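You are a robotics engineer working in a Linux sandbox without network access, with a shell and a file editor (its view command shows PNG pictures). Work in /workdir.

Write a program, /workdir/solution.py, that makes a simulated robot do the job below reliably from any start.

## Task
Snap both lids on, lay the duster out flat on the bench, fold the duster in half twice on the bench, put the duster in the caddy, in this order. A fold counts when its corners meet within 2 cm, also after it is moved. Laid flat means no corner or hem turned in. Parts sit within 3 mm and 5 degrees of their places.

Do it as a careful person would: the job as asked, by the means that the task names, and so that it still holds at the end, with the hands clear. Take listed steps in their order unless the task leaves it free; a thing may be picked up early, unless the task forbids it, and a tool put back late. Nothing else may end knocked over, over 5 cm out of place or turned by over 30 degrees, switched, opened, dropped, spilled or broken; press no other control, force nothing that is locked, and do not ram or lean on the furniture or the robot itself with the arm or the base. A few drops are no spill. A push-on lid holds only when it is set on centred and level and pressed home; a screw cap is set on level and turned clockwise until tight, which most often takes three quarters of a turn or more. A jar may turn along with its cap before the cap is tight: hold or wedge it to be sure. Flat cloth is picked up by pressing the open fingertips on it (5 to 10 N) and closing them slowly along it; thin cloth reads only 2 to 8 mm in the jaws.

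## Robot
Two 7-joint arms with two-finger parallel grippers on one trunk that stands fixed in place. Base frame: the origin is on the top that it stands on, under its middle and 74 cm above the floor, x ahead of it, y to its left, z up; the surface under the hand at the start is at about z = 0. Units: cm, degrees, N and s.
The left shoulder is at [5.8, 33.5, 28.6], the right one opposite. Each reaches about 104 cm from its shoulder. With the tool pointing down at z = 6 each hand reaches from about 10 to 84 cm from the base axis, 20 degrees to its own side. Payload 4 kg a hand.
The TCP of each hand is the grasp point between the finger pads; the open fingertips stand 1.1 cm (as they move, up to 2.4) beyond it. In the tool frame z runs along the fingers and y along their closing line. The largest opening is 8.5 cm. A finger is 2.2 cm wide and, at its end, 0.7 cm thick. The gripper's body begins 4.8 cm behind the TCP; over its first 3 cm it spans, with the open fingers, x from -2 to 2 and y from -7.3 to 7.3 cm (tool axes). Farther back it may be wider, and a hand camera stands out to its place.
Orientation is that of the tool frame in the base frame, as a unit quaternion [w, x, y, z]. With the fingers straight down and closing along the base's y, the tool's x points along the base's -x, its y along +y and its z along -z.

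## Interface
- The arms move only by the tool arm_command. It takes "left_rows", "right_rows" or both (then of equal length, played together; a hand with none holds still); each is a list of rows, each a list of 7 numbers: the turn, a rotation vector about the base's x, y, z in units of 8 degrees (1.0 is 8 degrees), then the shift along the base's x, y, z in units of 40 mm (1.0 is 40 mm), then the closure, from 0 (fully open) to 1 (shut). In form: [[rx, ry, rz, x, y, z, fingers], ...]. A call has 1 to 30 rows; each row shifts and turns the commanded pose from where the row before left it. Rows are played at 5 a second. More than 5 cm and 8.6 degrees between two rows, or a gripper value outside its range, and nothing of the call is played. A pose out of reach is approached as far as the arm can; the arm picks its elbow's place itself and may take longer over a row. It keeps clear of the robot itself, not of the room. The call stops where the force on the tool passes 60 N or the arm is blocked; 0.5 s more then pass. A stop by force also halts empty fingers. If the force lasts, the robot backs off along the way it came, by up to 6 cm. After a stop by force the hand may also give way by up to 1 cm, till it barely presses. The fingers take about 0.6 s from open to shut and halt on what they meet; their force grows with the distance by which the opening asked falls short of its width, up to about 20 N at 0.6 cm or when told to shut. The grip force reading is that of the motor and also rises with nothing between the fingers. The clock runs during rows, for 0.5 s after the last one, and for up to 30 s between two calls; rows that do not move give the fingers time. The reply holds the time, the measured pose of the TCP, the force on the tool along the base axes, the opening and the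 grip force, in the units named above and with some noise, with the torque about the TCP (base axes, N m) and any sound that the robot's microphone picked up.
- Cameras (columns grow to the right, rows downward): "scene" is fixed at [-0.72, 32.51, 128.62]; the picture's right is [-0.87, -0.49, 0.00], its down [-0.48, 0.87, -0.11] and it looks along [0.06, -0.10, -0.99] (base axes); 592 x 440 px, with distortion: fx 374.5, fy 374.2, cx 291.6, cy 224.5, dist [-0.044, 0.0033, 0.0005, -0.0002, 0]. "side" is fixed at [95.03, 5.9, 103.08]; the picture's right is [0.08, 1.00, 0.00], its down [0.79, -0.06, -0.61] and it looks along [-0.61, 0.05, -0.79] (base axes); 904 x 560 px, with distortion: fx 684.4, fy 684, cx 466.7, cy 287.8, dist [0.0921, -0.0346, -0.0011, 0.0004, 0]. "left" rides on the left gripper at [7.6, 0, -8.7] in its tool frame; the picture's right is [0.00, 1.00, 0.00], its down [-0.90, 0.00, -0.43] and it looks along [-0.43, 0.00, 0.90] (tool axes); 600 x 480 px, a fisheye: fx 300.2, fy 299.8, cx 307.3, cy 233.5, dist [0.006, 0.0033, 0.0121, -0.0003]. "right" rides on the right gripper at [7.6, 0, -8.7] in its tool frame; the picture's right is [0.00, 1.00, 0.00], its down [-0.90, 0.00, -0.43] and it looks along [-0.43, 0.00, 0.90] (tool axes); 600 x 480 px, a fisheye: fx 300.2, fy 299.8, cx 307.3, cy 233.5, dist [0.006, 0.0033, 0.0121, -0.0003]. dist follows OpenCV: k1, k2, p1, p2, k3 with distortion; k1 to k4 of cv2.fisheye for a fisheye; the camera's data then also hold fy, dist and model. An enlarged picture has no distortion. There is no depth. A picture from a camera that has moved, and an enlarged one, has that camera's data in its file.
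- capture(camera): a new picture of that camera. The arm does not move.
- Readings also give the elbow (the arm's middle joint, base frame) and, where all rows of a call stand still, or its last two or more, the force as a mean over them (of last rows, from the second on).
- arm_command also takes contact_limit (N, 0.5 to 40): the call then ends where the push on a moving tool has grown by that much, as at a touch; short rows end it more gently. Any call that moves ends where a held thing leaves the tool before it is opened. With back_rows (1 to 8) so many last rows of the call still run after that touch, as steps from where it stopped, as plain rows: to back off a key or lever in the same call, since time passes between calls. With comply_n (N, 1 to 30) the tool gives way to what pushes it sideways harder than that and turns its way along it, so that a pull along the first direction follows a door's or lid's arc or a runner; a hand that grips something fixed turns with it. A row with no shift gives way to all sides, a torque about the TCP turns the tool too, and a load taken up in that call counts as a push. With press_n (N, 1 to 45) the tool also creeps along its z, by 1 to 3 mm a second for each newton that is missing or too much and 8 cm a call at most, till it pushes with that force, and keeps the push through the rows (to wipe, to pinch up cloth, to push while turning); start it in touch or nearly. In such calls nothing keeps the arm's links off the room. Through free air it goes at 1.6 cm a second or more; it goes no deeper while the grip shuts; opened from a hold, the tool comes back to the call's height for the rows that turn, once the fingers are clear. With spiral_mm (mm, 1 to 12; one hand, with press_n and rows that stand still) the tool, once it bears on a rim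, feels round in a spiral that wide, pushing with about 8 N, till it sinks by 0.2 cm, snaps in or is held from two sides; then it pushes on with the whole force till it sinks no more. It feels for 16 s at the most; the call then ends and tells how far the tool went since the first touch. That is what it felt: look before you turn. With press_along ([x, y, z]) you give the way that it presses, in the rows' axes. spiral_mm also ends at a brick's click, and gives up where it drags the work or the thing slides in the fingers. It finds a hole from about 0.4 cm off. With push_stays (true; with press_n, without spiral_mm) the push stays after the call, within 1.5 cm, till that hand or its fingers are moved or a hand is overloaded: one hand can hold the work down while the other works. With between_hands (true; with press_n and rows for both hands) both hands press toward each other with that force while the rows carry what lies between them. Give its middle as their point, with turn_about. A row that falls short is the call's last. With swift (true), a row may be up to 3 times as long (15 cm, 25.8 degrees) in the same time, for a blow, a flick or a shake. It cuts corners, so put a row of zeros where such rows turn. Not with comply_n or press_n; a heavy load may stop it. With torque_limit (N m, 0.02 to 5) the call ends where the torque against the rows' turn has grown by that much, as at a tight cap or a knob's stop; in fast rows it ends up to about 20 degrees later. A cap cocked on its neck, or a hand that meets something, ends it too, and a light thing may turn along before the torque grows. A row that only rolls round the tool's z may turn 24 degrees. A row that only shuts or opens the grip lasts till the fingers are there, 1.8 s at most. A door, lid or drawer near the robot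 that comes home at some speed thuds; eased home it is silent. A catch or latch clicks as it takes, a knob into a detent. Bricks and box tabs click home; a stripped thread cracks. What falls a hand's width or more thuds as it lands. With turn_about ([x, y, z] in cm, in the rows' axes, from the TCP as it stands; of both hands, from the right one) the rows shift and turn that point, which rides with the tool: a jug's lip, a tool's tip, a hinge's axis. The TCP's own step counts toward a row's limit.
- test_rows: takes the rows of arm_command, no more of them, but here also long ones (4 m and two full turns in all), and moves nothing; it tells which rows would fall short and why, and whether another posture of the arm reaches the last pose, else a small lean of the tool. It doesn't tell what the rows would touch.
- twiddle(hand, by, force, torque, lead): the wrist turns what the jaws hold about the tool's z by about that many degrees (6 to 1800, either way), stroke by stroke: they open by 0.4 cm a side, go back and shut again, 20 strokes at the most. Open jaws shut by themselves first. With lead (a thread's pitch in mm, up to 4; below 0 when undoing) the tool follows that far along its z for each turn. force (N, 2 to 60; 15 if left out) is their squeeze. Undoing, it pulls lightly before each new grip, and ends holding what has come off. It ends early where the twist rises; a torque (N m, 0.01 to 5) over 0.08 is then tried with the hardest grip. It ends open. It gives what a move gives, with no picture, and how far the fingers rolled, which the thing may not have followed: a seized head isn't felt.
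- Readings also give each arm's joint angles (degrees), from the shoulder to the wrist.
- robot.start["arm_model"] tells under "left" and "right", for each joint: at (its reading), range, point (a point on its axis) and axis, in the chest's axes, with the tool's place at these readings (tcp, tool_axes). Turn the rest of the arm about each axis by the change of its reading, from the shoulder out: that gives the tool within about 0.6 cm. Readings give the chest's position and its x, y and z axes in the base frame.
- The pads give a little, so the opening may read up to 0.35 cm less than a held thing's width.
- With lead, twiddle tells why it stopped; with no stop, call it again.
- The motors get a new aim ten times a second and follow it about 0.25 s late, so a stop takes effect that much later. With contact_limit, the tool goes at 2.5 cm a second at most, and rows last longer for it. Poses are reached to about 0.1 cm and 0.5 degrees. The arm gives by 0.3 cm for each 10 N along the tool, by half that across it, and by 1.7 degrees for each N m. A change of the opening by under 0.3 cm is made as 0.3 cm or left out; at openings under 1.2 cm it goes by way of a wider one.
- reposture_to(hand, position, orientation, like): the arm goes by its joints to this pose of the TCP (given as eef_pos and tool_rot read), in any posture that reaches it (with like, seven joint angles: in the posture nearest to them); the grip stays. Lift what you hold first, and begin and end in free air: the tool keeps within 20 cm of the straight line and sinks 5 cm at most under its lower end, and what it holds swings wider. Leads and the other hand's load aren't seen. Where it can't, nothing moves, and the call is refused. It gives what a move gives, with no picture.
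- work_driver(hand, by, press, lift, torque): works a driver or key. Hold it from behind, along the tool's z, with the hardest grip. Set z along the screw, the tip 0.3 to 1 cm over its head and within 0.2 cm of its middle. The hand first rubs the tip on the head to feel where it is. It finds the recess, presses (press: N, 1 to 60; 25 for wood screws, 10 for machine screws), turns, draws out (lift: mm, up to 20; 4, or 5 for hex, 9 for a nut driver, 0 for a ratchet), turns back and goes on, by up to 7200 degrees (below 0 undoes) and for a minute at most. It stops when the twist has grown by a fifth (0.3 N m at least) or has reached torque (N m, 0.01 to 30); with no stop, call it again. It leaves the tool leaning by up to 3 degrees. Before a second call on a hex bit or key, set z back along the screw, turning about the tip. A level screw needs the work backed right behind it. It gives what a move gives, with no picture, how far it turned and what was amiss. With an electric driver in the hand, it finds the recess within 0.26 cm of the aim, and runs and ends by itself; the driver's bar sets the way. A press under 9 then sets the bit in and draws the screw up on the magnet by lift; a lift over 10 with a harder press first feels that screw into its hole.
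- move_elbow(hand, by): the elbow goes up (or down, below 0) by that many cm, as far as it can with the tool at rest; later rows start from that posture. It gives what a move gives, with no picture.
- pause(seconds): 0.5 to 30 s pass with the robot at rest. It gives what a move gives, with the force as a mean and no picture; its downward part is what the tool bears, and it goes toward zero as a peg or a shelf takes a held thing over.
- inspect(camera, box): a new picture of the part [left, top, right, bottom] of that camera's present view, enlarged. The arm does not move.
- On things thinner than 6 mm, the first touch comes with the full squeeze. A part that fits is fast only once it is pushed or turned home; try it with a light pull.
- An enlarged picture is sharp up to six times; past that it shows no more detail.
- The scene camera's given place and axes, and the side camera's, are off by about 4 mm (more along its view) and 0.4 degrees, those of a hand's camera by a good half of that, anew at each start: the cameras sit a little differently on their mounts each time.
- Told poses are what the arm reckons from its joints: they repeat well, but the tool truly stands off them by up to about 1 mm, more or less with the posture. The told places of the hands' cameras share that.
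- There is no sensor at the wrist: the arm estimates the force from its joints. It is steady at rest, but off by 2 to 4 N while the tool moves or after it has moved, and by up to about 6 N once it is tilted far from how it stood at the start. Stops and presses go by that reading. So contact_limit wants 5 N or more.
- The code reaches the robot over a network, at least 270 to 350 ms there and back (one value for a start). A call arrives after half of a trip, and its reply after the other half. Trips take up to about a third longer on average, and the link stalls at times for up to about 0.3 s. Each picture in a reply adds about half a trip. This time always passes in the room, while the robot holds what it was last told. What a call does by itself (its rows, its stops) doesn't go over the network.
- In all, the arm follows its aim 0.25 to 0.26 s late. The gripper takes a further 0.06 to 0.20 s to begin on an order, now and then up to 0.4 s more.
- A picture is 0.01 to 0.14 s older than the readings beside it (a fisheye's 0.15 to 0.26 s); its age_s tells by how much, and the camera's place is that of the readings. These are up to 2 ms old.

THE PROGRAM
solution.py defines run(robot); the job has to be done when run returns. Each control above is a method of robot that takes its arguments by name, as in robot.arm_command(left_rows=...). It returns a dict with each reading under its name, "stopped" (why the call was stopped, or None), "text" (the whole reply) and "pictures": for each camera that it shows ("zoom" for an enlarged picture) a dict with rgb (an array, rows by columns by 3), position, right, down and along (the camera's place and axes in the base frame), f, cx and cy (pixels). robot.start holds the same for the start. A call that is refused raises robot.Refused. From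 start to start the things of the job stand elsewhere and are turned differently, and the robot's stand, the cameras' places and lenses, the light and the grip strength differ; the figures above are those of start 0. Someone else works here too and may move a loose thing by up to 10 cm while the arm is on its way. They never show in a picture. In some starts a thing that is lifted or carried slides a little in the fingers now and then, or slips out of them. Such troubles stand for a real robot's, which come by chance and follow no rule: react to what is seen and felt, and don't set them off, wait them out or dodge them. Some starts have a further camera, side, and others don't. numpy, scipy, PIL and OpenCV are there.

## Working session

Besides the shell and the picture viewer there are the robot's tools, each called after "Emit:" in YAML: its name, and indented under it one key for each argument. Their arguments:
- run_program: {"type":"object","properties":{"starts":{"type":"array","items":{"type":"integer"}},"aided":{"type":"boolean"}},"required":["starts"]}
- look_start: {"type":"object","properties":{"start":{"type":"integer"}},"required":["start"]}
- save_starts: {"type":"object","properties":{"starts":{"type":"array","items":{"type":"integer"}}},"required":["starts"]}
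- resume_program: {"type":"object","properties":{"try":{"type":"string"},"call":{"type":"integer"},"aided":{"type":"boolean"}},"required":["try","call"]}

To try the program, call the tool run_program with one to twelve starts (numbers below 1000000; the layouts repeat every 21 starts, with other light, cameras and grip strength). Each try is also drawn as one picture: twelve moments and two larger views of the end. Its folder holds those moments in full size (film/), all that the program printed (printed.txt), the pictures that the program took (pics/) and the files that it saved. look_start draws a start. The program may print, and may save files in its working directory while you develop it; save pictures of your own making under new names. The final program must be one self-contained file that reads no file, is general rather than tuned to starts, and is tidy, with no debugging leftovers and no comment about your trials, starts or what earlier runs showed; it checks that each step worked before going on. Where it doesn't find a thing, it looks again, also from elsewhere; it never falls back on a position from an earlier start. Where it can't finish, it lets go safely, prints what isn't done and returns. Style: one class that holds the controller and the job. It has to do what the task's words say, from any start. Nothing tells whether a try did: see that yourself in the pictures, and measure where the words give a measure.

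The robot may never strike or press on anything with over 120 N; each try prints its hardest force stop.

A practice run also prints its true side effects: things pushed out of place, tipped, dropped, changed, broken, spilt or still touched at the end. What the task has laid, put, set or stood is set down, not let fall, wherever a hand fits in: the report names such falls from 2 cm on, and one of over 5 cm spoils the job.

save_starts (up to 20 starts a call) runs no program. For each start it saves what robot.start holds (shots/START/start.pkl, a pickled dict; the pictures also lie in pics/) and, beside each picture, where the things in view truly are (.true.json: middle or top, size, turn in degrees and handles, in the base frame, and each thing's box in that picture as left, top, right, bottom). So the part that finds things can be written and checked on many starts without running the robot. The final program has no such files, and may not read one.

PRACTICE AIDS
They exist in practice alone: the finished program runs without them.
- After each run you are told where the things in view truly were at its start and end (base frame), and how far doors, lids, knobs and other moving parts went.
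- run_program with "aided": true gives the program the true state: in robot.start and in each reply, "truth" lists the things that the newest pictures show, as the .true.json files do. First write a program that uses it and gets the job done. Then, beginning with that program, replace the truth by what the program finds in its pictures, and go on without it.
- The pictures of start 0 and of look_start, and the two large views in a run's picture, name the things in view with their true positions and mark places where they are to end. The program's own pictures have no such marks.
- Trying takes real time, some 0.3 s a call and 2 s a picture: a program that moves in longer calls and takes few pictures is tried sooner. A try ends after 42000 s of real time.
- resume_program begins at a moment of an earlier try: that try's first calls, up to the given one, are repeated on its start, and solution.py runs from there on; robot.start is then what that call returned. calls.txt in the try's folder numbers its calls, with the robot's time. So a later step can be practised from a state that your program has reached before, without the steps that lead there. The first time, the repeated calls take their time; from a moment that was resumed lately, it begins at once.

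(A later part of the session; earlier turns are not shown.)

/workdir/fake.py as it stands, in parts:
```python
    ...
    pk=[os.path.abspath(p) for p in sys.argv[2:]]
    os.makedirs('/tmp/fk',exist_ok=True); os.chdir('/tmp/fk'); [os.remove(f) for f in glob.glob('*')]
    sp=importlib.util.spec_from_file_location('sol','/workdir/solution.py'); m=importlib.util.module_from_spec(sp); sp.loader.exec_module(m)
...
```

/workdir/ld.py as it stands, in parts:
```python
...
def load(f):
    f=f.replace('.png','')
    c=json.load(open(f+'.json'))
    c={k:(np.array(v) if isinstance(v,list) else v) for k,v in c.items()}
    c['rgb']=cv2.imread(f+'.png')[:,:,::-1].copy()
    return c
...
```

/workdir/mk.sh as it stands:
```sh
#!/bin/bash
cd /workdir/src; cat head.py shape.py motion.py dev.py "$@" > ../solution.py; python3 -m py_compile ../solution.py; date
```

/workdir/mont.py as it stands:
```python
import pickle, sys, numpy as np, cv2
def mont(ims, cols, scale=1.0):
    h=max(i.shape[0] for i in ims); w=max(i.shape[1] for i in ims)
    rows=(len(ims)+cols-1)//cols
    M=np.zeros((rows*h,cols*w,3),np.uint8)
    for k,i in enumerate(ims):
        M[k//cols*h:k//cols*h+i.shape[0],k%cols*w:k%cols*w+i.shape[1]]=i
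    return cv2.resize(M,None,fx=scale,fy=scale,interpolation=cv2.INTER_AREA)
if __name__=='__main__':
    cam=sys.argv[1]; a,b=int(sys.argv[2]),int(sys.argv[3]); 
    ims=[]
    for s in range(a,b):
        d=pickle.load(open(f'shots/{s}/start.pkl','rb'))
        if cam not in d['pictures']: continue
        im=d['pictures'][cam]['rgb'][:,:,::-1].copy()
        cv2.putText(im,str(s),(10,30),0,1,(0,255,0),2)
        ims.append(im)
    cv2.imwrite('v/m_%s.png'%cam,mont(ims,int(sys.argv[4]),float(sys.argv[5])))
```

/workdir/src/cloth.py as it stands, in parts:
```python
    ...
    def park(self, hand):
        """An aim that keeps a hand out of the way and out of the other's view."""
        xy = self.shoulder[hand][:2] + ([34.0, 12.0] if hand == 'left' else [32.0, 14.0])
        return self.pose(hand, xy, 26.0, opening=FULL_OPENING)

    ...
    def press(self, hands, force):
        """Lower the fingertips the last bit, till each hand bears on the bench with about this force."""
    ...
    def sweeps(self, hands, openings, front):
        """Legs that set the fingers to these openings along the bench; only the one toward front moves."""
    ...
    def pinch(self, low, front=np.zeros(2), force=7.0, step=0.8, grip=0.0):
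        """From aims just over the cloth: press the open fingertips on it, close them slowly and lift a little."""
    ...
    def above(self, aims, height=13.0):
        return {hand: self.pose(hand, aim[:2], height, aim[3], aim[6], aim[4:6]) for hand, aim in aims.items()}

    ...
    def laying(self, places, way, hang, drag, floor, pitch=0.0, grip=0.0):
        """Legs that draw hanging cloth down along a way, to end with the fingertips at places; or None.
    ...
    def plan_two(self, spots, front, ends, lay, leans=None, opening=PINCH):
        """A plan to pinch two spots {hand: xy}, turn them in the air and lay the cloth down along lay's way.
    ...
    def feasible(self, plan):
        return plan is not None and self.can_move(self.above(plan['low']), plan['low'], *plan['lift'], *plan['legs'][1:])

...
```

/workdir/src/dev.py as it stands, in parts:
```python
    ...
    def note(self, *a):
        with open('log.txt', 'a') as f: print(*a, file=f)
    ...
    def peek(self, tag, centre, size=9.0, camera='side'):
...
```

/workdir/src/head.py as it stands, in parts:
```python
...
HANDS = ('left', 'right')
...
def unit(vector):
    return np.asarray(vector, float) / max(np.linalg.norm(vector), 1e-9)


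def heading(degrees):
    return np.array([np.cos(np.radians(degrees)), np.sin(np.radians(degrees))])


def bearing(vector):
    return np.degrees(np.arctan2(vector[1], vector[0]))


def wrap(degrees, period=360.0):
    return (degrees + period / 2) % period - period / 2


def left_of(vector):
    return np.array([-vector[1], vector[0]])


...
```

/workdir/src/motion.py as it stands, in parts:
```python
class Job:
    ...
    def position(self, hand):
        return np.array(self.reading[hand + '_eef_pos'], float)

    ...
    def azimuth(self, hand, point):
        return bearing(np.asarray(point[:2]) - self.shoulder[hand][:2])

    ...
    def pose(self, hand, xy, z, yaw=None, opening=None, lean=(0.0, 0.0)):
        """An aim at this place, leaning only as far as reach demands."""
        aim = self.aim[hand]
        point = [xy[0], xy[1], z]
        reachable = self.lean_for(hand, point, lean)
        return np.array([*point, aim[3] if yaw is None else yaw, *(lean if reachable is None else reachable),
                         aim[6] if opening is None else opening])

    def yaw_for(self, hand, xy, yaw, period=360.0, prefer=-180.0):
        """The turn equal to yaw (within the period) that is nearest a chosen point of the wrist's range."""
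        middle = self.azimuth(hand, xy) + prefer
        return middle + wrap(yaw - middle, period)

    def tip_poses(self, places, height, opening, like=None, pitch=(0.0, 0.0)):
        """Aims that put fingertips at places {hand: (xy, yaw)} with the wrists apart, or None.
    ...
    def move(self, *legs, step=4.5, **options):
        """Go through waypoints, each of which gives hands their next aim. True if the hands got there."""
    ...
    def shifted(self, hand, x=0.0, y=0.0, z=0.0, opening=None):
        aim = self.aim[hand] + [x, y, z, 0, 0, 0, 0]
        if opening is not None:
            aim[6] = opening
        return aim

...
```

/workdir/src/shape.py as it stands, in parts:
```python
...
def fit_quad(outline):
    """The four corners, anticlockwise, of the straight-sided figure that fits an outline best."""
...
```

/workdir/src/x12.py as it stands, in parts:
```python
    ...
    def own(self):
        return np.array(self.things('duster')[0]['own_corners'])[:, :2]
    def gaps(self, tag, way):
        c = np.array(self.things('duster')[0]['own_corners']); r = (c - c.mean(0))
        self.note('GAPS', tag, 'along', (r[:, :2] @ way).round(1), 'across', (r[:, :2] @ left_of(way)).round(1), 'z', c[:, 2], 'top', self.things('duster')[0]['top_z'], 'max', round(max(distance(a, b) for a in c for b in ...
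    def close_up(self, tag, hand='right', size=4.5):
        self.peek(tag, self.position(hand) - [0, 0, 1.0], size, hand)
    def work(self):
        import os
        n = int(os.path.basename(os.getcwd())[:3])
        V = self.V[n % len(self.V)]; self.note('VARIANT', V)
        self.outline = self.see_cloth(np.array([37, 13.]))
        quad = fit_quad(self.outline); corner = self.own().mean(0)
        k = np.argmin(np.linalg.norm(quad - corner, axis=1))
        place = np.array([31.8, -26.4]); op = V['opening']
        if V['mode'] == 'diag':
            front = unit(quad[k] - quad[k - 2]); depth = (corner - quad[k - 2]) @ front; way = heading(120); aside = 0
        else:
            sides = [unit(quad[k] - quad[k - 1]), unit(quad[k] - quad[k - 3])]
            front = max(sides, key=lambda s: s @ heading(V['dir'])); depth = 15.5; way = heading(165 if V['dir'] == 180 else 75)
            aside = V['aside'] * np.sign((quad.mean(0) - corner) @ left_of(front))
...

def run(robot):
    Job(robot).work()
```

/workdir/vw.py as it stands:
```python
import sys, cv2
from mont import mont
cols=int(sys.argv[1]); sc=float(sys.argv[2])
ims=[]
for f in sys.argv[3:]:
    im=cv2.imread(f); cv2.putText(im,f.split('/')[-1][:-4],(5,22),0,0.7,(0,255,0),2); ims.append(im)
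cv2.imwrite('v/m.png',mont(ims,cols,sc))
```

```bash
cd /workdir && sed -i "s#os.makedirs('/tmp/fk',exist_ok=True); os.chdir('/tmp/fk')#d='/tmp/fk/'+os.environ.get('N','000'); os.makedirs(d,exist_ok=True); os.chdir(d)#" fake.py && for n in 021 022 023; do N=$n python3 fake.py 13 runs/020_start13/v05_f2.pkl && grep '^  \.' /tmp/fk/$n/log.txt | cut -c1-90 | tail -11; done
```

```text
  . t=23.4 (0s) R [31.6, 18.6, 4.8] y-136 l0 F[0, 0, 0] w0.5 g20 
  . t=28.4 (0s) R [38.1, -37.3, 20.0] y-150 l0 F[0, 0, 0] w0.5 g20 
  . t=31.9 (0s) R [30.4, -24.0, 5.0] y-150 l0 F[0, 0, 0] w0.5 g20 
  . t=33.4 (0s) R [30.9, -24.9, 3.9] y-150 l0 F[0, 0, 0] w0.5 g20 
  . t=34.5 (0s) R [30.9, -24.9, 3.5] y-150 l0 F[0, 0, 0] w0.5 g20 
  . t=35.6 (0s) R [30.9, -24.9, 3.1] y-150 l0 F[0, 0, 0] w0.5 g20 
  . t=36.7 (0s) R [30.9, -24.9, 2.7] y-150 l0 F[0, 0, 0] w0.5 g20 
  . t=37.8 (0s) R [30.9, -24.9, 2.3] y-150 l0 F[0, 0, 8] w0.5 g20 
  . t=38.9 (0s) R [30.9, -24.9, 2.4] y-150 l0 F[0, 0, 4] w0.5 g20 
  . t=42.0 (0s) R [29.1, -21.7, 1.5] y-150 l0 F[0, 0, 3] w7.3 g20 
  . t=44.9 (0s) R [39.8, -1.4, 25.0] y-150 l0 F[0, 0, 0] w7.3 g20 
  . t=22.4 (0s) R [31.4, 14.3, 4.8] y-93 l0 F[0, 0, 0] w0.5 g20 
  . t=26.9 (0s) R [41.7, -27.2, 15.0] y-105 l0 F[0, 0, 0] w0.5 g20 
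  . t=29.6 (0s) R [31.7, -24.6, 5.0] y-105 l0 F[0, 0, 0] w0.5 g20 
  . t=31.1 (0s) R [32.7, -24.8, 3.9] y-105 l0 F[0, 0, 0] w0.5 g20 
  . t=32.2 (0s) R [32.7, -24.8, 3.5] y-105 l0 F[0, 0, 0] w0.5 g20 
  . t=33.3 (0s) R [32.7, -24.8, 3.1] y-105 l0 F[0, 0, 0] w0.5 g20 
  . t=34.4 (0s) R [32.7, -24.8, 2.7] y-105 l0 F[0, 0, 0] w0.5 g20 
  . t=35.5 (0s) R [32.7, -24.8, 2.3] y-105 l0 F[0, 0, 8] w0.5 g20 
  . t=36.6 (0s) R [32.7, -24.8, 2.4] y-105 l0 F[0, 0, 4] w0.5 g20 
  . t=39.7 (0s) R [29.2, -23.9, 1.5] y-105 l0 F[0, 0, 3] w7.3 g20 
  . t=42.8 (0s) R [39.8, -1.4, 25.0] y-105 l0 F[0, 0, 0] w7.3 g20 
  . t=23.9 (0s) R [34.3, 16.0, 4.8] y-136 l0 F[0, 0, 0] w0.5 g20 
  . t=28.8 (0s) R [38.1, -37.3, 18.6] y-150 l0 F[0, 0, 0] w0.5 g20 
  . t=31.9 (0s) R [31.1, -25.2, 5.0] y-150 l0 F[0, 0, 0] w0.5 g20 
  . t=33.4 (0s) R [31.6, -26.1, 3.9] y-150 l0 F[0, 0, 0] w0.5 g20 
  . t=34.5 (0s) R [31.6, -26.1, 3.5] y-150 l0 F[0, 0, 0] w0.5 g20 
  . t=35.6 (0s) R [31.6, -26.1, 3.1] y-150 l0 F[0, 0, 0] w0.5 g20 
  . t=36.7 (0s) R [31.6, -26.1, 2.7] y-150 l0 F[0, 0, 0] w0.5 g20 
  . t=37.8 (0s) R [31.6, -26.1, 2.3] y-150 l0 F[0, 0, 8] w0.5 g20 
  . t=38.9 (0s) R [31.6, -26.1, 2.4] y-150 l0 F[0, 0, 4] w0.5 g20 
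  . t=42.1 (0s) R [29.6, -22.7, 1.3] y-150 l0 F[0, 0, 3] w7.9 g20 
  . t=45.0 (0s) R [39.8, -1.4, 25.0] y-150 l0 F[0, 0, 0] w7.9 g20 
```

Emit:
resume_program:
  try: "020_start13"
  call: 115
  aided: true

```text
start 13: the program ran to its end; ended at 322 s after 22 calls; force stops 0; side effects: none; picture: runs/021_start13/film.png
truly, at the start (base frame, cm): pot lid middle [38.2, -43.3, 3.0], turned 165.0 degrees; pot lid middle [17.8, -37.7, 3.0], turned 165.0 degrees; duster middle [23.6, -5.3, 2.1], its own corners [[27.3, 0.0, 0.1], [33.7, -6.8, 0.1], [17.6, -1.9, 1.5], [13.8, -1.8, 0.1]], 19% lying open; bench top [16.5, 25.0, 0.0], turned -90.0 degrees; caddy top [31.8, -26.4, 0.6], turned -15.0 degrees; caddy middle [30.9, -29.9, 2.3], turned 165.0 degrees; yellow plug middle [35.8, 65.5, 2.1], turned 90.0 degrees
truly, at the end (base frame, cm): pot lid middle [38.2, -43.3, 3.0], turned 165.0 degrees; pot lid middle [17.8, -37.7, 3.0], turned 165.0 degrees; duster middle [32.6, -27.6, 1.6], its own corners [[26.8, -17.8, 0.7], [27.3, -17.3, 1.0], [39.0, -22.2, 0.7], [27.4, -19.2, 0.7]], 28% lying open; bench top [16.5, 25.0, 0.0], turned -90.0 degrees; caddy top [31.8, -26.4, 0.6], turned -15.0 degrees; yellow plug middle [35.8, 65.5, 2.1], turned 90.0 degrees; yellow lead middle [45.3, 69.3, 1.7]; yellow plug middle [35.8, 73.0, 2.1], turned 90.0 degrees; red plug middle [35.8, 77.5, 2.1], turned 90.0 degrees; caddy middle [30.9, -29.9, 2.3], turned 165.0 degrees; red lead middle [45.3, 81.2, 1.7]
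```

Emit:
resume_program:
  try: "020_start13"
  call: 115
  aided: true

```text
start 13: the program ran to its end; ended at 322 s after 22 calls; force stops 0; side effects: none; picture: runs/022_start13/film.png
truly, at the start (base frame, cm): pot lid middle [38.2, -43.3, 3.0], turned 165.0 degrees; pot lid middle [17.8, -37.7, 3.0], turned 165.0 degrees; duster middle [23.6, -5.3, 2.1], its own corners [[27.3, 0.0, 0.1], [33.7, -6.8, 0.1], [17.6, -1.9, 1.5], [13.8, -1.8, 0.1]], 19% lying open; bench top [16.5, 25.0, 0.0], turned -90.0 degrees; caddy top [31.8, -26.4, 0.6], turned -15.0 degrees; caddy middle [30.9, -29.9, 2.3], turned 165.0 degrees; yellow plug middle [35.8, 65.5, 2.1], turned 90.0 degrees
truly, at the end (base frame, cm): pot lid middle [38.2, -43.3, 3.0], turned 165.0 degrees; pot lid middle [17.8, -37.7, 3.0], turned 165.0 degrees; duster middle [33.8, -26.7, 1.6], its own corners [[28.2, -18.1, 1.0], [28.4, -18.1, 1.1], [37.9, -21.9, 0.7], [36.1, -21.3, 0.7]], 23% lying open; bench top [16.5, 25.0, 0.0], turned -90.0 degrees; caddy top [31.8, -26.4, 0.6], turned -15.0 degrees; yellow plug middle [35.8, 65.5, 2.1], turned 90.0 degrees; yellow lead middle [45.3, 69.3, 1.7]; yellow plug middle [35.8, 73.0, 2.1], turned 90.0 degrees; red plug middle [35.8, 77.5, 2.1], turned 90.0 degrees; caddy middle [30.9, -29.9, 2.3], turned 165.0 degrees; red lead middle [45.3, 81.2, 1.7]
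```

Emit:
resume_program:
  try: "020_start13"
  call: 115
  aided: true

```text
start 13: the program ran to its end; ended at 324 s after 23 calls; force stops 0; side effects: none; picture: runs/023_start13/film.png
truly, at the start (base frame, cm): pot lid middle [38.2, -43.3, 3.0], turned 165.0 degrees; pot lid middle [17.8, -37.7, 3.0], turned 165.0 degrees; duster middle [23.6, -5.3, 2.1], its own corners [[27.3, 0.0, 0.1], [33.7, -6.8, 0.1], [17.6, -1.9, 1.5], [13.8, -1.8, 0.1]], 19% lying open; bench top [16.5, 25.0, 0.0], turned -90.0 degrees; caddy top [31.8, -26.4, 0.6], turned -15.0 degrees; caddy middle [30.9, -29.9, 2.3], turned 165.0 degrees; yellow plug middle [35.8, 65.5, 2.1], turned 90.0 degrees
truly, at the end (base frame, cm): pot lid middle [38.2, -43.3, 3.0], turned 165.0 degrees; pot lid middle [17.8, -37.7, 3.0], turned 165.0 degrees; duster middle [33.3, -28.7, 1.7], its own corners [[28.1, -19.7, 0.7], [28.7, -19.1, 1.0], [40.3, -22.9, 0.7], [31.2, -27.4, 0.7]], 25% lying open; bench top [16.5, 25.0, 0.0], turned -90.0 degrees; caddy top [31.8, -26.4, 0.6], turned -15.0 degrees; yellow plug middle [35.8, 65.5, 2.1], turned 90.0 degrees; yellow lead middle [45.3, 69.3, 1.7]; yellow plug middle [35.8, 73.0, 2.1], turned 90.0 degrees; red plug middle [35.8, 77.5, 2.1], turned 90.0 degrees; caddy middle [30.9, -29.9, 2.3], turned 165.0 degrees; red lead middle [45.3, 81.2, 1.7]
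```

```bash
cd /workdir; for n in 021 022 023; do stat -c %y runs/${n}_start13/log.txt; grep -E '^(VARIANT|GAPS|PINCH)' runs/${n}_start13/log.txt | cut -c1-170; done; python3 vw.py 4 0.7 runs/02[123]_start13/p0*.png
```

```text
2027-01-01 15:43:45.527689068 +0000
VARIANT {'mode': 'diag', 'a': 1.8, 'opening': 7.0, 'anchor': 1.0}
PINCH {'right': (0, 0.35, 39.5)}
GAPS pinch along [-0.1 -0.7  1.1 -0.3] across [ 0.2  0.1 -0.5  0.2] z [0.4 1.  0.1 0.3] top 5.7 max 2.1
GAPS hang along [-1.5 -2.   5.7 -2.3] across [ 1.3  1.2 -3.8  1.3] z [15.4 16.1  0.7 14.7] top 20.8 max 17.9
GAPS laid along [ 1.3  0.7 -3.4  1.5] across [ 2.3  2.1 -6.4  2.1] z [0.8 1.  0.7 0.7] top 6.7 max 9.9
GAPS open along [ 2.8  3.  -7.1  1.3] across [ 2.3  1.6 -6.2  2.4] z [0.7 0.8 0.7 0.7] top 6.5 max 13.1
GAPS end along [ 2.8  3.  -7.1  1.3] across [ 2.2  1.5 -6.1  2.4] z [0.7 1.  0.7 0.7] top 6.5 max 13.0
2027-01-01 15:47:06.693847448 +0000
VARIANT {'mode': 'side', 'a': 1.2, 'opening': 7.0, 'anchor': 1.0, 'dir': 180, 'aside': 6.0}
PINCH {'right': (0, 0.99, 36.4)}
GAPS pinch along [ 0.7  0.5 -0.2 -0.9] across [-0.1  1.  -0.5 -0.5] z [0.1 0.9 0.1 0.3] top 5.3 max 2.2
GAPS hang along [ 0.1  0.8 -0.1 -0.8] across [-0.1 -0.   0.6 -0.5] z [ 8.5 10.3  6.6  8.9] top 15.5 max 3.9
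GAPS laid along [ 3.7  3.5 -3.7 -3.6] across [ 0.1  0.3 -0.3 -0.1] z [2.  2.1 0.7 0.7] top 5.2 max 7.6
GAPS open along [ 4.6  4.3 -5.4 -3.6] across [-0.5 -0.5  0.6  0.4] z [1.1 1.2 0.7 0.7] top 4.2 max 10.1
GAPS end along [ 4.8  4.6 -5.6 -3.7] across [-0.5 -0.6  0.6  0.5] z [1.  1.1 0.7 0.7] top 3.9 max 10.4
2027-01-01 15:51:03.249560543 +0000
VARIANT {'mode': 'diag', 'a': 2.2, 'opening': 8.0, 'anchor': 0.0}
PINCH {'right': (0, 0.4, 40.0)}
GAPS pinch along [-0.4 -0.7  1.4 -0.3] across [ 0.2 -0.3 -0.4  0.5] z [0.6 1.2 0.1 0.3] top 5.9 max 2.3
GAPS hang along [-1.2 -1.2  5.5 -3. ] across [ 1.6  1.1 -4.8  2.1] z [14.1 14.9  0.7 12.7] top 19.7 max 16.8
GAPS laid along [ 2.3  1.9 -2.2 -2. ] across [ 2.5  1.8 -7.2  2.9] z [1.  1.2 0.7 0.7] top 5.0 max 10.7
GAPS open along [ 4.2  4.4 -4.7 -4. ] across [ 2.2  1.3 -6.8  3.3] z [0.7 0.9 0.7 0.7] top 4.9 max 12.6
GAPS end along [ 4.2  4.4 -4.7 -4. ] across [ 2.2  1.3 -6.8  3.3] z [0.7 1.  0.7 0.7] top 4.9 max 12.6
```

View /workdir/v/m.png

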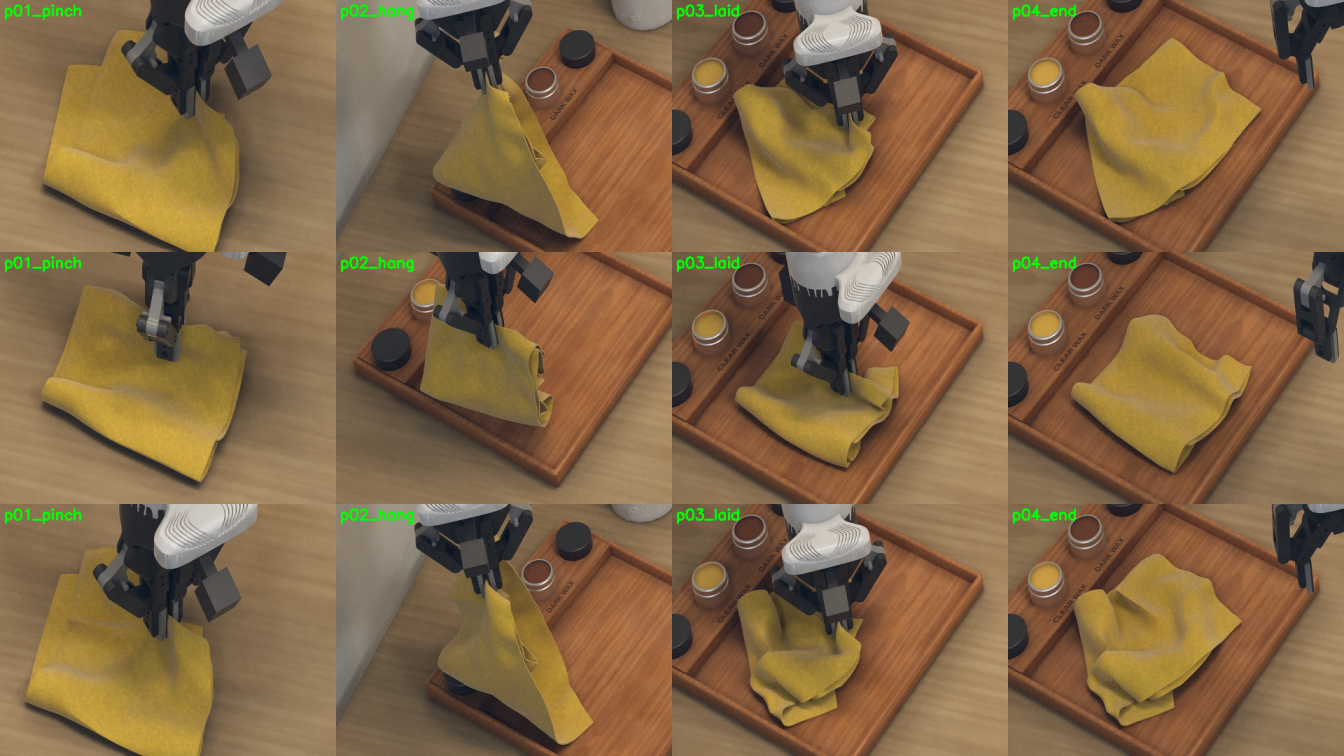

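```bash
cd /workdir && python3 - <<'E'
s=open('src/x12.py').read()
a=s.index("        quad = fit_quad(self.outline)"); b=s.index("def run(robot)")
s=s[:a]+'''        quad = fit_quad(self.outline); corner = self.own().mean(0); centre = quad.mean(0)
        k = np.argmin(np.linalg.norm(quad - corner, axis=1))
        place = np.array([31.8, -26.4]); op = V['opening']
        sides = [unit(quad[k] - quad[k - 1]), unit(quad[k] - quad[k - 3])]
        hemdir = max(sides, key=lambda s: s @ heading(180)); opendir = min(sides, key=lambda s: s @ heading(180))
        front = hemdir if V['side'] == 'hem' else -hemdir
        line = centre + V['aside'] * opendir
        rel = self.outline - line; reach = (rel[np.abs(rel @ opendir) < 1.5] @ front).max()
        spot = line + (reach + V['out'] - op/2) * front
        way = heading(V['way']); sense = -1 if V['flip'] else 1
        turn = wrap(bearing(sense * way) - bearing(front))
        body = 15.5 - (op - V['out'])
        goal = place + (body - 7.75) * way + V['aside'] * (opendir @ left_of(front)) * left_of(sense * way)
        shift = (self.azimuth('right', goal) - self.azimuth('right', spot) - turn) / 2
        yaw = self.yaw_for('right', spot, bearing(front) + 90, 180, shift - 180)
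        low = self.tip_poses({'right': (spot, yaw)}, 0.8, op, pitch=V['tilt'] * front)
        self.move({'left': self.park('left')})
        self.pinch(low, front, force=7, step=0.5); self.gaps('pinch', front); self.close_up('pinch', size=8)
        here = self.aim['right'][:2].copy()
        legs = self.laying({'right': (goal, yaw + turn)}, way, body, -1.0, 1.2, V['pitch'])
        self.move({'right': self.pose('right', here - 3 * front, 14.0), 'step': 2.5}, {'right': self.pose('right', here - 6 * front, body + 9)},
                  {'right': self.pose('right', legs[0]['right'][:2], body + 9, yaw + turn)}, legs[0], {'rows': 2})
        self.gaps('hang', way); self.peek('hang', self.position('right') - [0, 0, 8], 16)
        self.move(*legs[1:])
        self.gaps('laid', way); self.close_up('laid', size=10)
        if V['flip']:
            self.move({'right': self.shifted('right', z=0.5, opening=2.2), 'rows': 3})
            self.move({'right': self.shifted('right', *(4.5 * way), 1.0), 'step': 0.8})
        else:
            self.move(*self.sweeps(['right'], np.arange(1.3, op + 1.0, 0.6), way))
        self.gaps('open', way)
        self.move({'right': self.shifted('right', z=3.0), 'step': 1.5}, self.above({'right': self.aim['right']}), {'right': self.pose('right', place + [8, 25], 25)})
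        self.gaps('end', way); self.peek('end', [*place, 1], 16)
    V = [dict(side='crease', out=0.6, opening=5.0, aside=1.2, way=-15, flip=False, pitch=0, tilt=3),
         dict(side='crease', out=0.6, opening=5.0, aside=1.2, way=165, flip=True, pitch=35, tilt=3),
         dict(side='hem', out=0.6, opening=6.5, aside=3.0, way=-15, flip=True, pitch=35, tilt=5)]

'''+s[b:]
open('src/x13.py','w').write(s)
E
./mk.sh cloth.py x13.py; for n in 024 025 026; do N=$n python3 fake.py 13 runs/020_start13/v05_f2.pkl && grep '^  \.' /tmp/fk/$n/log.txt | cut -c1-70 | tail -6; done
```

```text
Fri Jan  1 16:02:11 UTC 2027
  . t=19.7 (0s) R [41.3, 13.9, 2.7] y-93 l3 F[0, 0, 0] w0.5 g20 
  . t=20.9 (0s) R [41.3, 13.9, 4.7] y-93 l3 F[0, 0, 0] w0.5 g20 
  . t=25.6 (0s) R [20.8, -22.2, 17.4] y-105 l0 F[0, 0, 0] w0.5 g20 
  . t=28.9 (0s) R [35.3, -26.1, 3.6] y-105 l0 F[0, 0, 0] w0.5 g20 
  . t=31.4 (0s) R [38.0, -26.8, 3.2] y-105 l0 F[0, 0, 0] w5.5 g20 
  . t=34.5 (0s) R [39.8, -1.4, 25.0] y-105 l0 F[0, 0, 0] w5.5 g20 
  . t=20.9 (0s) R [41.3, 13.9, 4.7] y-93 l3 F[0, 0, 0] w0.5 g20 
  . t=25.9 (0s) R [43.6, -27.6, 17.6] y-105 l22 F[0, 0, 0] w0.5 g20 
  . t=29.4 (0s) R [28.0, -23.5, 3.8] y-105 l41 F[0, 0, 0] w0.5 g20 
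  . t=30.9 (0s) R [28.0, -23.5, 4.3] y-105 l41 F[0, 0, 0] w2.2 g20 
  . t=33.0 (0s) R [23.7, -22.3, 5.3] y-105 l41 F[0, 0, 0] w2.2 g20 
  . t=36.1 (0s) R [39.8, -1.4, 25.0] y-105 l0 F[0, 0, 0] w2.2 g20 
  . t=21.6 (0s) R [34.2, 16.1, 4.7] y-93 l5 F[0, 0, 0] w0.5 g20 
  . t=26.5 (0s) R [21.2, -20.5, 15.9] y-105 l0 F[0, 0, 0] w0.5 g20 
  . t=29.6 (0s) R [35.4, -24.3, 3.6] y-105 l35 F[0, 0, 0] w0.5 g20 
  . t=31.1 (0s) R [35.4, -24.3, 4.1] y-105 l35 F[0, 0, 0] w2.2 g20 
  . t=33.2 (0s) R [39.7, -25.4, 5.1] y-105 l35 F[0, 0, 0] w2.2 g20 
  . t=36.1 (0s) R [39.8, -1.4, 25.0] y-105 l0 F[0, 0, 0] w2.2 g20 
```

Emit:
resume_program:
  try: "020_start13"
  call: 115
  aided: true

```text
start 13: the program ran to its end; ended at 322 s after 19 calls; force stops 0; side effects: none; picture: runs/024_start13/film.png
truly, at the start (base frame, cm): pot lid middle [38.2, -43.3, 3.0], turned 165.0 degrees; pot lid middle [17.8, -37.7, 3.0], turned 165.0 degrees; duster middle [23.6, -5.3, 2.1], its own corners [[27.3, 0.0, 0.1], [33.7, -6.8, 0.1], [17.6, -1.9, 1.5], [13.8, -1.8, 0.1]], 19% lying open; bench top [16.5, 25.0, 0.0], turned -90.0 degrees; caddy top [31.8, -26.4, 0.6], turned -15.0 degrees; caddy middle [30.9, -29.9, 2.3], turned 165.0 degrees; yellow plug middle [35.8, 65.5, 2.1], turned 90.0 degrees
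truly, at the end (base frame, cm): pot lid middle [38.2, -43.3, 3.0], turned 165.0 degrees; pot lid middle [17.8, -37.7, 3.0], turned 165.0 degrees; duster middle [31.4, -26.3, 1.5], its own corners [[26.5, -16.8, 1.2], [27.7, -17.1, 1.0], [26.2, -18.5, 0.7], [26.0, -18.7, 0.8]], 24% lying open; bench top [16.5, 25.0, 0.0], turned -90.0 degrees; caddy top [31.8, -26.4, 0.6], turned -15.0 degrees; yellow plug middle [35.8, 65.5, 2.1], turned 90.0 degrees; yellow lead middle [45.3, 69.3, 1.7]; yellow plug middle [35.8, 73.0, 2.1], turned 90.0 degrees; red plug middle [35.8, 77.5, 2.1], turned 90.0 degrees; caddy middle [30.9, -29.9, 2.3], turned 165.0 degrees; red lead middle [45.3, 81.2, 1.7]
```

Emit:
resume_program:
  try: "020_start13"
  call: 115
  aided: true

```text
start 13: the program ran to its end; ended at 324 s after 20 calls; force stops 0; side effects: none; picture: runs/025_start13/film.png
truly, at the start (base frame, cm): pot lid middle [38.2, -43.3, 3.0], turned 165.0 degrees; pot lid middle [17.8, -37.7, 3.0], turned 165.0 degrees; duster middle [23.6, -5.3, 2.1], its own corners [[27.3, 0.0, 0.1], [33.7, -6.8, 0.1], [17.6, -1.9, 1.5], [13.8, -1.8, 0.1]], 19% lying open; bench top [16.5, 25.0, 0.0], turned -90.0 degrees; caddy top [31.8, -26.4, 0.6], turned -15.0 degrees; caddy middle [30.9, -29.9, 2.3], turned 165.0 degrees; yellow plug middle [35.8, 65.5, 2.1], turned 90.0 degrees
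truly, at the end (base frame, cm): pot lid middle [38.2, -43.3, 3.0], turned 165.0 degrees; pot lid middle [17.8, -37.7, 3.0], turned 165.0 degrees; duster middle [33.0, -27.3, 1.7], its own corners [[42.0, -23.5, 0.7], [38.0, -24.8, 0.7], [44.1, -25.1, 0.7], [42.7, -25.6, 1.0]], 26% lying open; bench top [16.5, 25.0, 0.0], turned -90.0 degrees; caddy top [31.8, -26.4, 0.6], turned -15.0 degrees; yellow plug middle [35.8, 65.5, 2.1], turned 90.0 degrees; yellow lead middle [45.3, 69.3, 1.7]; yellow plug middle [35.8, 73.0, 2.1], turned 90.0 degrees; red plug middle [35.8, 77.5, 2.1], turned 90.0 degrees; caddy middle [30.9, -29.9, 2.3], turned 165.0 degrees; red lead middle [45.3, 81.2, 1.7]
```

Emit:
resume_program:
  try: "020_start13"
  call: 115
  aided: true

```text
start 13: the program ran to its end; ended at 319 s after 20 calls; force stops 0; side effects: none; picture: runs/026_start13/film.png
truly, at the start (base frame, cm): pot lid middle [38.2, -43.3, 3.0], turned 165.0 degrees; pot lid middle [17.8, -37.7, 3.0], turned 165.0 degrees; duster middle [23.6, -5.3, 2.1], its own corners [[27.3, 0.0, 0.1], [33.7, -6.8, 0.1], [17.6, -1.9, 1.5], [13.8, -1.8, 0.1]], 19% lying open; bench top [16.5, 25.0, 0.0], turned -90.0 degrees; caddy top [31.8, -26.4, 0.6], turned -15.0 degrees; caddy middle [30.9, -29.9, 2.3], turned 165.0 degrees; yellow plug middle [35.8, 65.5, 2.1], turned 90.0 degrees
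truly, at the end (base frame, cm): pot lid middle [38.2, -43.3, 3.0], turned 165.0 degrees; pot lid middle [17.8, -37.7, 3.0], turned 165.0 degrees; duster middle [28.7, -23.6, 1.8], its own corners [[39.9, -21.2, 2.1], [40.2, -21.4, 1.9], [26.5, -12.9, 4.8], [36.5, -21.6, 2.5]], 29% lying open; bench top [16.5, 25.0, 0.0], turned -90.0 degrees; caddy top [31.8, -26.4, 0.6], turned -15.0 degrees; yellow plug middle [35.8, 65.5, 2.1], turned 90.0 degrees; yellow lead middle [45.3, 69.3, 1.7]; yellow plug middle [35.8, 73.0, 2.1], turned 90.0 degrees; red plug middle [35.8, 77.5, 2.1], turned 90.0 degrees; caddy middle [30.9, -29.9, 2.3], turned 165.0 degrees; red lead middle [45.3, 81.2, 1.7]
```

```bash
cd /workdir && for n in 024 025 026; do grep -E '^(VARIANT|GAPS|PINCH)' runs/${n}_start13/log.txt | cut -c1-150; done; python3 vw.py 4 0.7 runs/02[456]_start13/p0*.png
```

```text
VARIANT {'side': 'crease', 'out': 0.6, 'opening': 5.0, 'aside': 1.2, 'way': -15, 'flip': False, 'pitch': 0, 'tilt': 3}
PINCH {'right': (2, 0.35, 6.3)}
GAPS pinch along [-0.9  0.5  0.7 -0.2] across [ 0.3  0.  -0.1 -0.3] z [0.6 0.7 0.1 0.2] top 5.4 max 1.7
GAPS hang along [-2.  -1.4  1.9  1.6] across [ 0.8  0.4  0.  -1.2] z [2.4 3.6 0.7 0.9] top 17.6 max 4.4
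GAPS laid along [-0.3  1.4 -0.4 -0.7] across [ 1.   0.8 -0.8 -1. ] z [1.2 0.8 0.7 0.8] top 3.8 max 2.7
GAPS open along [-0.3  1.3 -0.4 -0.6] across [ 1.   0.8 -0.8 -1.1] z [1.1 0.8 0.7 0.8] top 3.7 max 2.7
GAPS end along [-0.3  0.9 -0.2 -0.3] across [ 0.9  0.9 -0.8 -1. ] z [1.2 1.  0.7 0.8] top 4.4 max 2.3
VARIANT {'side': 'crease', 'out': 0.6, 'opening': 5.0, 'aside': 1.2, 'way': 165, 'flip': True, 'pitch': 35, 'tilt': 3}
PINCH {'right': (3, 0.4, 7.8)}
GAPS pinch along [-0.9  0.4  0.7 -0.3] across [ 0.3  0.  -0.  -0.3] z [0.6 0.7 0.1 0.2] top 5.1 max 1.7
GAPS hang along [ 1.   2.  -1.9 -1.1] across [-0.7 -0.7  0.7  0.7] z [1.  2.8 0.1 0.9] top 19.0 max 4.9
GAPS laid along [ 0.2  3.5 -2.5 -1.2] across [-1.2  1.  -0.4  0.6] z [0.7 0.7 0.7 1. ] top 7.7 max 6.1
GAPS open along [ 0.   3.6 -2.4 -1.2] across [-1.3  1.  -0.3  0.6] z [0.7 0.7 0.7 1. ] top 4.5 max 6.1
GAPS end along [ 0.   3.6 -2.4 -1.2] across [-1.3  1.  -0.3  0.6] z [0.7 0.7 0.7 1. ] top 4.5 max 6.1
VARIANT {'side': 'hem', 'out': 0.6, 'opening': 6.5, 'aside': 3.0, 'way': -15, 'flip': True, 'pitch': 35, 'tilt': 5}
PINCH {'right': (4, 0.4, 39.7)}
GAPS pinch along [-0.2  0.1  0.3 -0.2] across [-0.6 -0.3  0.5  0.4] z [3.7 4.4 2.8 3. ] top 5.8 max 1.8
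GAPS hang along [-0.5 -0.5  1.4 -0.4] across [-1.2 -1.4  4.8 -2.1] z [14.7 15.4  3.2 13.9] top 16.8 max 13.8
GAPS laid along [ 2.3  2.7 -7.2  2.2] across [-0.9 -1.2  3.8 -1.7] z [3.3 3.5 4.9 2.5] top 5.7 max 11.2
GAPS open along [  4.5   4.8 -10.6   1.3] across [-0.8 -0.9  3.8 -2.1] z [2.1 1.9 4.8 2.5] top 5.7 max 16.4
GAPS end along [  4.5   4.8 -10.6   1.3] across [-0.8 -0.9  3.8 -2.1] z [2.1 1.9 4.8 2.5] top 5.7 max 16.4
```

View /workdir/v/m.png

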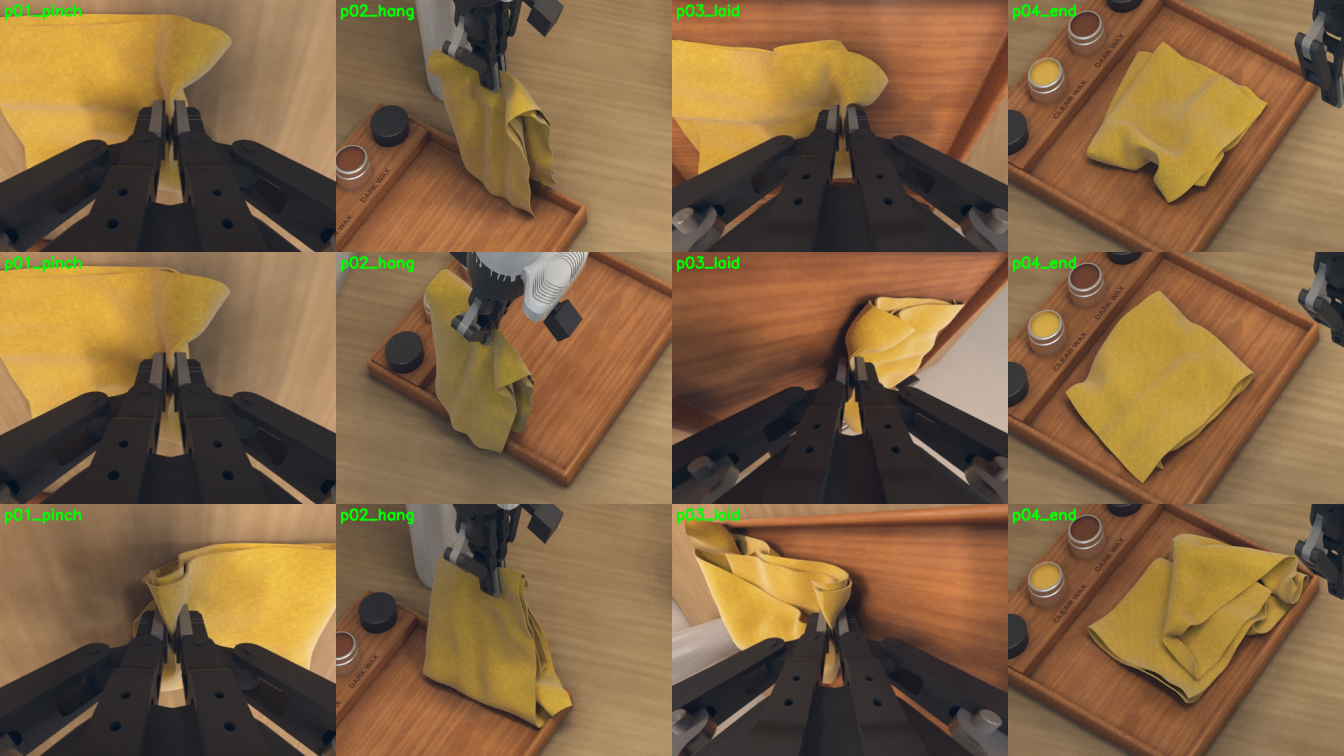

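```bash
cd /workdir && python3 - <<'E'
s=open('src/x13.py').read()
a=s.index("        front = hemdir if"); b=s.index("def run(robot)")
s=s[:a]+'''        front = -hemdir; way = heading(V['way'])
        def at(aside):
            line = centre + aside * opendir
            rel = self.outline - line; reach = (rel[np.abs(rel @ opendir) < 1.5] @ front).max()
            return line + (reach - V['a'] - op/2) * front
        body = 15.8 - op - V['a']
        if V['two']:
            hands = HANDS
            plan = self.plan_two({'left': at(5.8), 'right': at(-5.8)}, front, place + (body - 7.75) * way, dict(way=way, hang=body, drag=1.0, floor=1.3), opening=op)
            self.note('FEASIBLE', self.feasible(plan))
            self.pinch(plan['low'], front, force=8, step=0.6); self.gaps('pinch', front); self.close_up('pinch', 'left', size=8)
            legs = plan['legs']
            self.move(*plan['lift'], {'rows': 2})
        else:
            hands = ['right']; spot = at(V['aside'])
            turn = wrap(bearing(way) - bearing(front))
            goal = place + (body - 7.75) * way + V['aside'] * (opendir @ left_of(front)) * left_of(way)
            shift = (self.azimuth('right', goal) - self.azimuth('right', spot) - turn) / 2
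            yaw = self.yaw_for('right', spot, bearing(front) + 90, 180, shift - 180)
            low = self.tip_poses({'right': (spot, yaw)}, 1.0, op)
            self.move({'left': self.park('left')})
            self.pinch(low, front, force=8, step=0.6); self.gaps('pinch', front); self.close_up('pinch', size=8)
            here = self.aim['right'][:2].copy()
            legs = self.laying({'right': (goal, yaw + turn)}, way, body, 1.0, 1.3)
            self.move({'right': self.pose('right', here - 3 * front, 12.0), 'step': 2.5}, {'right': self.pose('right', here - 5 * front, body + 9)},
                      {'right': self.pose('right', legs[0]['right'][:2], body + 9, yaw + turn)}, legs[0], {'rows': 2})
        self.gaps('hang', way); self.peek('hang', self.position('right') - [0, 0, 6], 16)
        self.move(*legs[1:]); self.press(hands, 5.0)
        self.gaps('laid', way); self.close_up('laid', hands[0], size=10)
        self.move(*self.sweeps(hands, np.arange(1.3, op + 0.8, 0.6), way))
        self.gaps('open', way)
        self.move({**{h: self.shifted(h, z=3.0) for h in hands}, 'step': 1.5}, self.above({h: self.aim[h] for h in hands}, 20.0), {'left': self.park('left')}, {'right': self.pose('right', place + [8, 25], 25)})
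        self.gaps('end', way); self.peek('end', [*place, 1], 16)
    V = [dict(two=False, a=1.3, opening=7.5, aside=3.5, way=-15), dict(two=True, a=1.3, opening=7.5, way=-15)]

'''+s[b:]
open('src/x14.py','w').write(s)
E
./mk.sh cloth.py x14.py; for n in 027 028; do N=$n python3 fake.py 13 runs/020_start13/v05_f2.pkl && grep '^  \.' /tmp/fk/$n/log.txt | cut -c1-120 | tail -9; done
python3 - <<'E'
import json,glob
for n in range(21):
    d=json.load(open(f'/workdir/shots/{n}/pics/000_scene.true.json'))['things']
    b=[t for t in d if t['name']=='bench'][0]; c=[t for t in d if t['name']=='caddy' and 'top' in t][0]
    print(n, 'end', b['top'][1]-81, 'comp', c['top'][:2], c['yaw'], 'gap', round(c['top'][1]-b['top'][1]+81,1))
E
```

```text
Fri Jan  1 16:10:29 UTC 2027
  . t=30.7 (0s) L [20.3, -16.2, 13.6] y-105 l36 F[0, 0, 0] w0.5 g20 R [17.2, -27.8, 13.6] y-285 l22 F[0, 0, 0] w0.5 g20 
  . t=33.5 (0s) L [32.7, -20.0, 3.9] y-105 l18 F[0, 0, 0] w0.5 g20 R [29.6, -31.6, 3.8] y-285 l6 F[0, 0, 0] w0.5 g20 
  . t=34.6 (0s) L [32.7, -20.0, 3.5] y-105 l18 F[0, 0, 0] w0.5 g20 R [29.6, -31.6, 3.4] y-285 l6 F[0, 0, 0] w0.5 g20 
  . t=35.7 (0s) L [32.7, -20.0, 3.1] y-105 l18 F[0, 0, 0] w0.5 g20 R [29.6, -31.6, 3.0] y-285 l6 F[0, 0, 0] w0.5 g20 
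  . t=36.8 (0s) L [32.7, -20.0, 2.7] y-105 l18 F[0, 0, 0] w0.5 g20 R [29.6, -31.6, 2.6] y-285 l6 F[0, 0, 0] w0.5 g20 
  . t=37.9 (0s) L [32.7, -20.0, 2.3] y-105 l18 F[0, 0, 7] w0.5 g20 R [29.6, -31.6, 2.2] y-285 l6 F[0, 0, 11] w0.5 g20 
  . t=39.0 (0s) R [29.6, -31.6, 2.4] y-285 l6 F[0, 0, 3] w0.5 g20 
  . t=42.2 (0s) L [36.5, -21.1, 1.3] y-105 l18 F[0, 0, 5] w7.9 g20 R [33.4, -32.6, 1.4] y-285 l6 F[0, 0, 2] w7.9 g20 
  . t=48.9 (0s) L [40.0, 45.0, 26.0] y-105 l0 F[0, 0, 0] w8.53 g20 R [39.8, -1.4, 25.0] y-285 l0 F[0, 0, 0] w7.9 g20 
  . t=30.0 (0s) R [32.0, -22.8, 3.7] y-105 l0 F[0, 0, 0] w0.5 g20 
  . t=31.1 (0s) R [32.0, -22.8, 3.3] y-105 l0 F[0, 0, 0] w0.5 g20 
  . t=32.2 (0s) R [32.0, -22.8, 2.9] y-105 l0 F[0, 0, 0] w0.5 g20 
  . t=33.3 (0s) R [32.0, -22.8, 2.5] y-105 l0 F[0, 0, 1] w0.5 g20 
  . t=34.4 (0s) R [32.0, -22.8, 2.1] y-105 l0 F[0, 0, 14] w0.5 g20 
  . t=35.5 (0s) R [32.0, -22.8, 2.5] y-105 l0 F[0, 0, 2] w0.5 g20 
  . t=36.6 (0s) R [32.0, -22.8, 2.3] y-105 l0 F[0, 0, 6] w0.5 g20 
  . t=39.9 (0s) R [35.8, -23.9, 1.3] y-105 l0 F[0, 0, 5] w7.9 g20 
  . t=43.4 (0s) L [40.0, 45.0, 26.0] y-180 l0 F[0, 0, 0] w8.53 g20 R [39.8, -1.4, 25.0] y-105 l0 F[0, 0, 0] w7.9 g20 
0 end -46.0 comp [36.5, -28.7] -152.0 gap 17.3
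1 end -56.0 comp [43.1, -25.7] -91.0 gap 30.3
2 end -46.0 comp [24.9, -17.4] 94.0 gap 28.6
3 end -56.0 comp [33.0, -31.1] -83.0 gap 24.9
4 end -46.0 comp [27.7, -26.1] 108.0 gap 19.9
5 end -46.0 comp [25.8, -17.0] 88.0 gap 29.0
6 end -46.0 comp [30.3, -22.9] 152.0 gap 23.1
7 end -46.0 comp [32.5, -26.2] -173.0 gap 19.8
8 end -46.0 comp [35.8, -29.3] -132.0 gap 16.7
9 end -46.0 comp [36.6, -25.7] -164.0 gap 20.3
10 end -46.0 comp [36.0, -21.5] -125.0 gap 24.5
11 end -46.0 comp [31.4, -20.7] -9.0 gap 25.3
12 end -46.0 comp [34.8, -19.5] -21.0 gap 26.5
13 end -56.0 comp [31.8, -26.4] -15.0 gap 29.6
14 end -56.0 comp [31.6, -31.7] 28.0 gap 24.3
15 end -56.0 comp [35.3, -35.9] -102.0 gap 20.1
16 end -46.0 comp [34.7, -10.8] -58.0 gap 35.2
17 end -46.0 comp [33.3, -23.6] -176.0 gap 22.4
18 end -51.0 comp [28.7, -38.8] -179.0 gap 12.2
19 end -46.0 comp [42.8, -18.7] -98.0 gap 27.3
20 end -46.0 comp [35.3, -23.6] -158.0 gap 22.4
```

Emit:
resume_program:
  try: "020_start13"
  call: 115
  aided: true

```text
start 13: the program ran to its end; ended at 319 s after 21 calls; force stops 0; side effects: none; picture: runs/027_start13/film.png
truly, at the start (base frame, cm): pot lid middle [38.2, -43.3, 3.0], turned 165.0 degrees; pot lid middle [17.8, -37.7, 3.0], turned 165.0 degrees; duster middle [23.6, -5.3, 2.1], its own corners [[27.3, 0.0, 0.1], [33.7, -6.8, 0.1], [17.6, -1.9, 1.5], [13.8, -1.8, 0.1]], 19% lying open; bench top [16.5, 25.0, 0.0], turned -90.0 degrees; caddy top [31.8, -26.4, 0.6], turned -15.0 degrees; caddy middle [30.9, -29.9, 2.3], turned 165.0 degrees; yellow plug middle [35.8, 65.5, 2.1], turned 90.0 degrees
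truly, at the end (base frame, cm): pot lid middle [38.2, -43.3, 3.0], turned 165.0 degrees; pot lid middle [17.8, -37.7, 3.0], turned 165.0 degrees; duster middle [31.7, -26.5, 1.2], its own corners [[26.3, -17.0, 1.2], [27.0, -17.1, 1.3], [26.4, -18.3, 0.7], [26.2, -18.2, 0.9]], 25% lying open; bench top [16.5, 25.0, 0.0], turned -90.0 degrees; caddy top [31.8, -26.4, 0.6], turned -15.0 degrees; yellow plug middle [35.8, 65.5, 2.1], turned 90.0 degrees; yellow lead middle [45.3, 69.3, 1.7]; yellow plug middle [35.8, 73.0, 2.1], turned 90.0 degrees; red plug middle [35.8, 77.5, 2.1], turned 90.0 degrees; caddy middle [30.9, -29.9, 2.3], turned 165.0 degrees; red lead middle [45.3, 81.2, 1.7]
```

Emit:
resume_program:
  try: "020_start13"
  call: 115
  aided: true

```text
start 13: the program ran to its end; ended at 321 s after 21 calls; force stops 0; side effects: none; picture: runs/028_start13/film.png
truly, at the start (base frame, cm): pot lid middle [38.2, -43.3, 3.0], turned 165.0 degrees; pot lid middle [17.8, -37.7, 3.0], turned 165.0 degrees; duster middle [23.6, -5.3, 2.1], its own corners [[27.3, 0.0, 0.1], [33.7, -6.8, 0.1], [17.6, -1.9, 1.5], [13.8, -1.8, 0.1]], 19% lying open; bench top [16.5, 25.0, 0.0], turned -90.0 degrees; caddy top [31.8, -26.4, 0.6], turned -15.0 degrees; caddy middle [30.9, -29.9, 2.3], turned 165.0 degrees; yellow plug middle [35.8, 65.5, 2.1], turned 90.0 degrees
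truly, at the end (base frame, cm): pot lid middle [38.2, -43.3, 3.0], turned 165.0 degrees; pot lid middle [17.8, -37.7, 3.0], turned 165.0 degrees; duster middle [30.2, -25.3, 1.6], its own corners [[26.3, -16.1, 2.2], [27.6, -17.2, 2.2], [26.3, -16.4, 0.7], [25.8, -18.1, 1.9]], 21% lying open; bench top [16.5, 25.0, 0.0], turned -90.0 degrees; caddy top [31.8, -26.4, 0.6], turned -15.0 degrees; yellow plug middle [35.8, 65.5, 2.1], turned 90.0 degrees; yellow lead middle [45.3, 69.3, 1.7]; yellow plug middle [35.8, 73.0, 2.1], turned 90.0 degrees; red plug middle [35.8, 77.5, 2.1], turned 90.0 degrees; caddy middle [30.9, -29.9, 2.3], turned 165.0 degrees; red lead middle [45.3, 81.2, 1.7]
```

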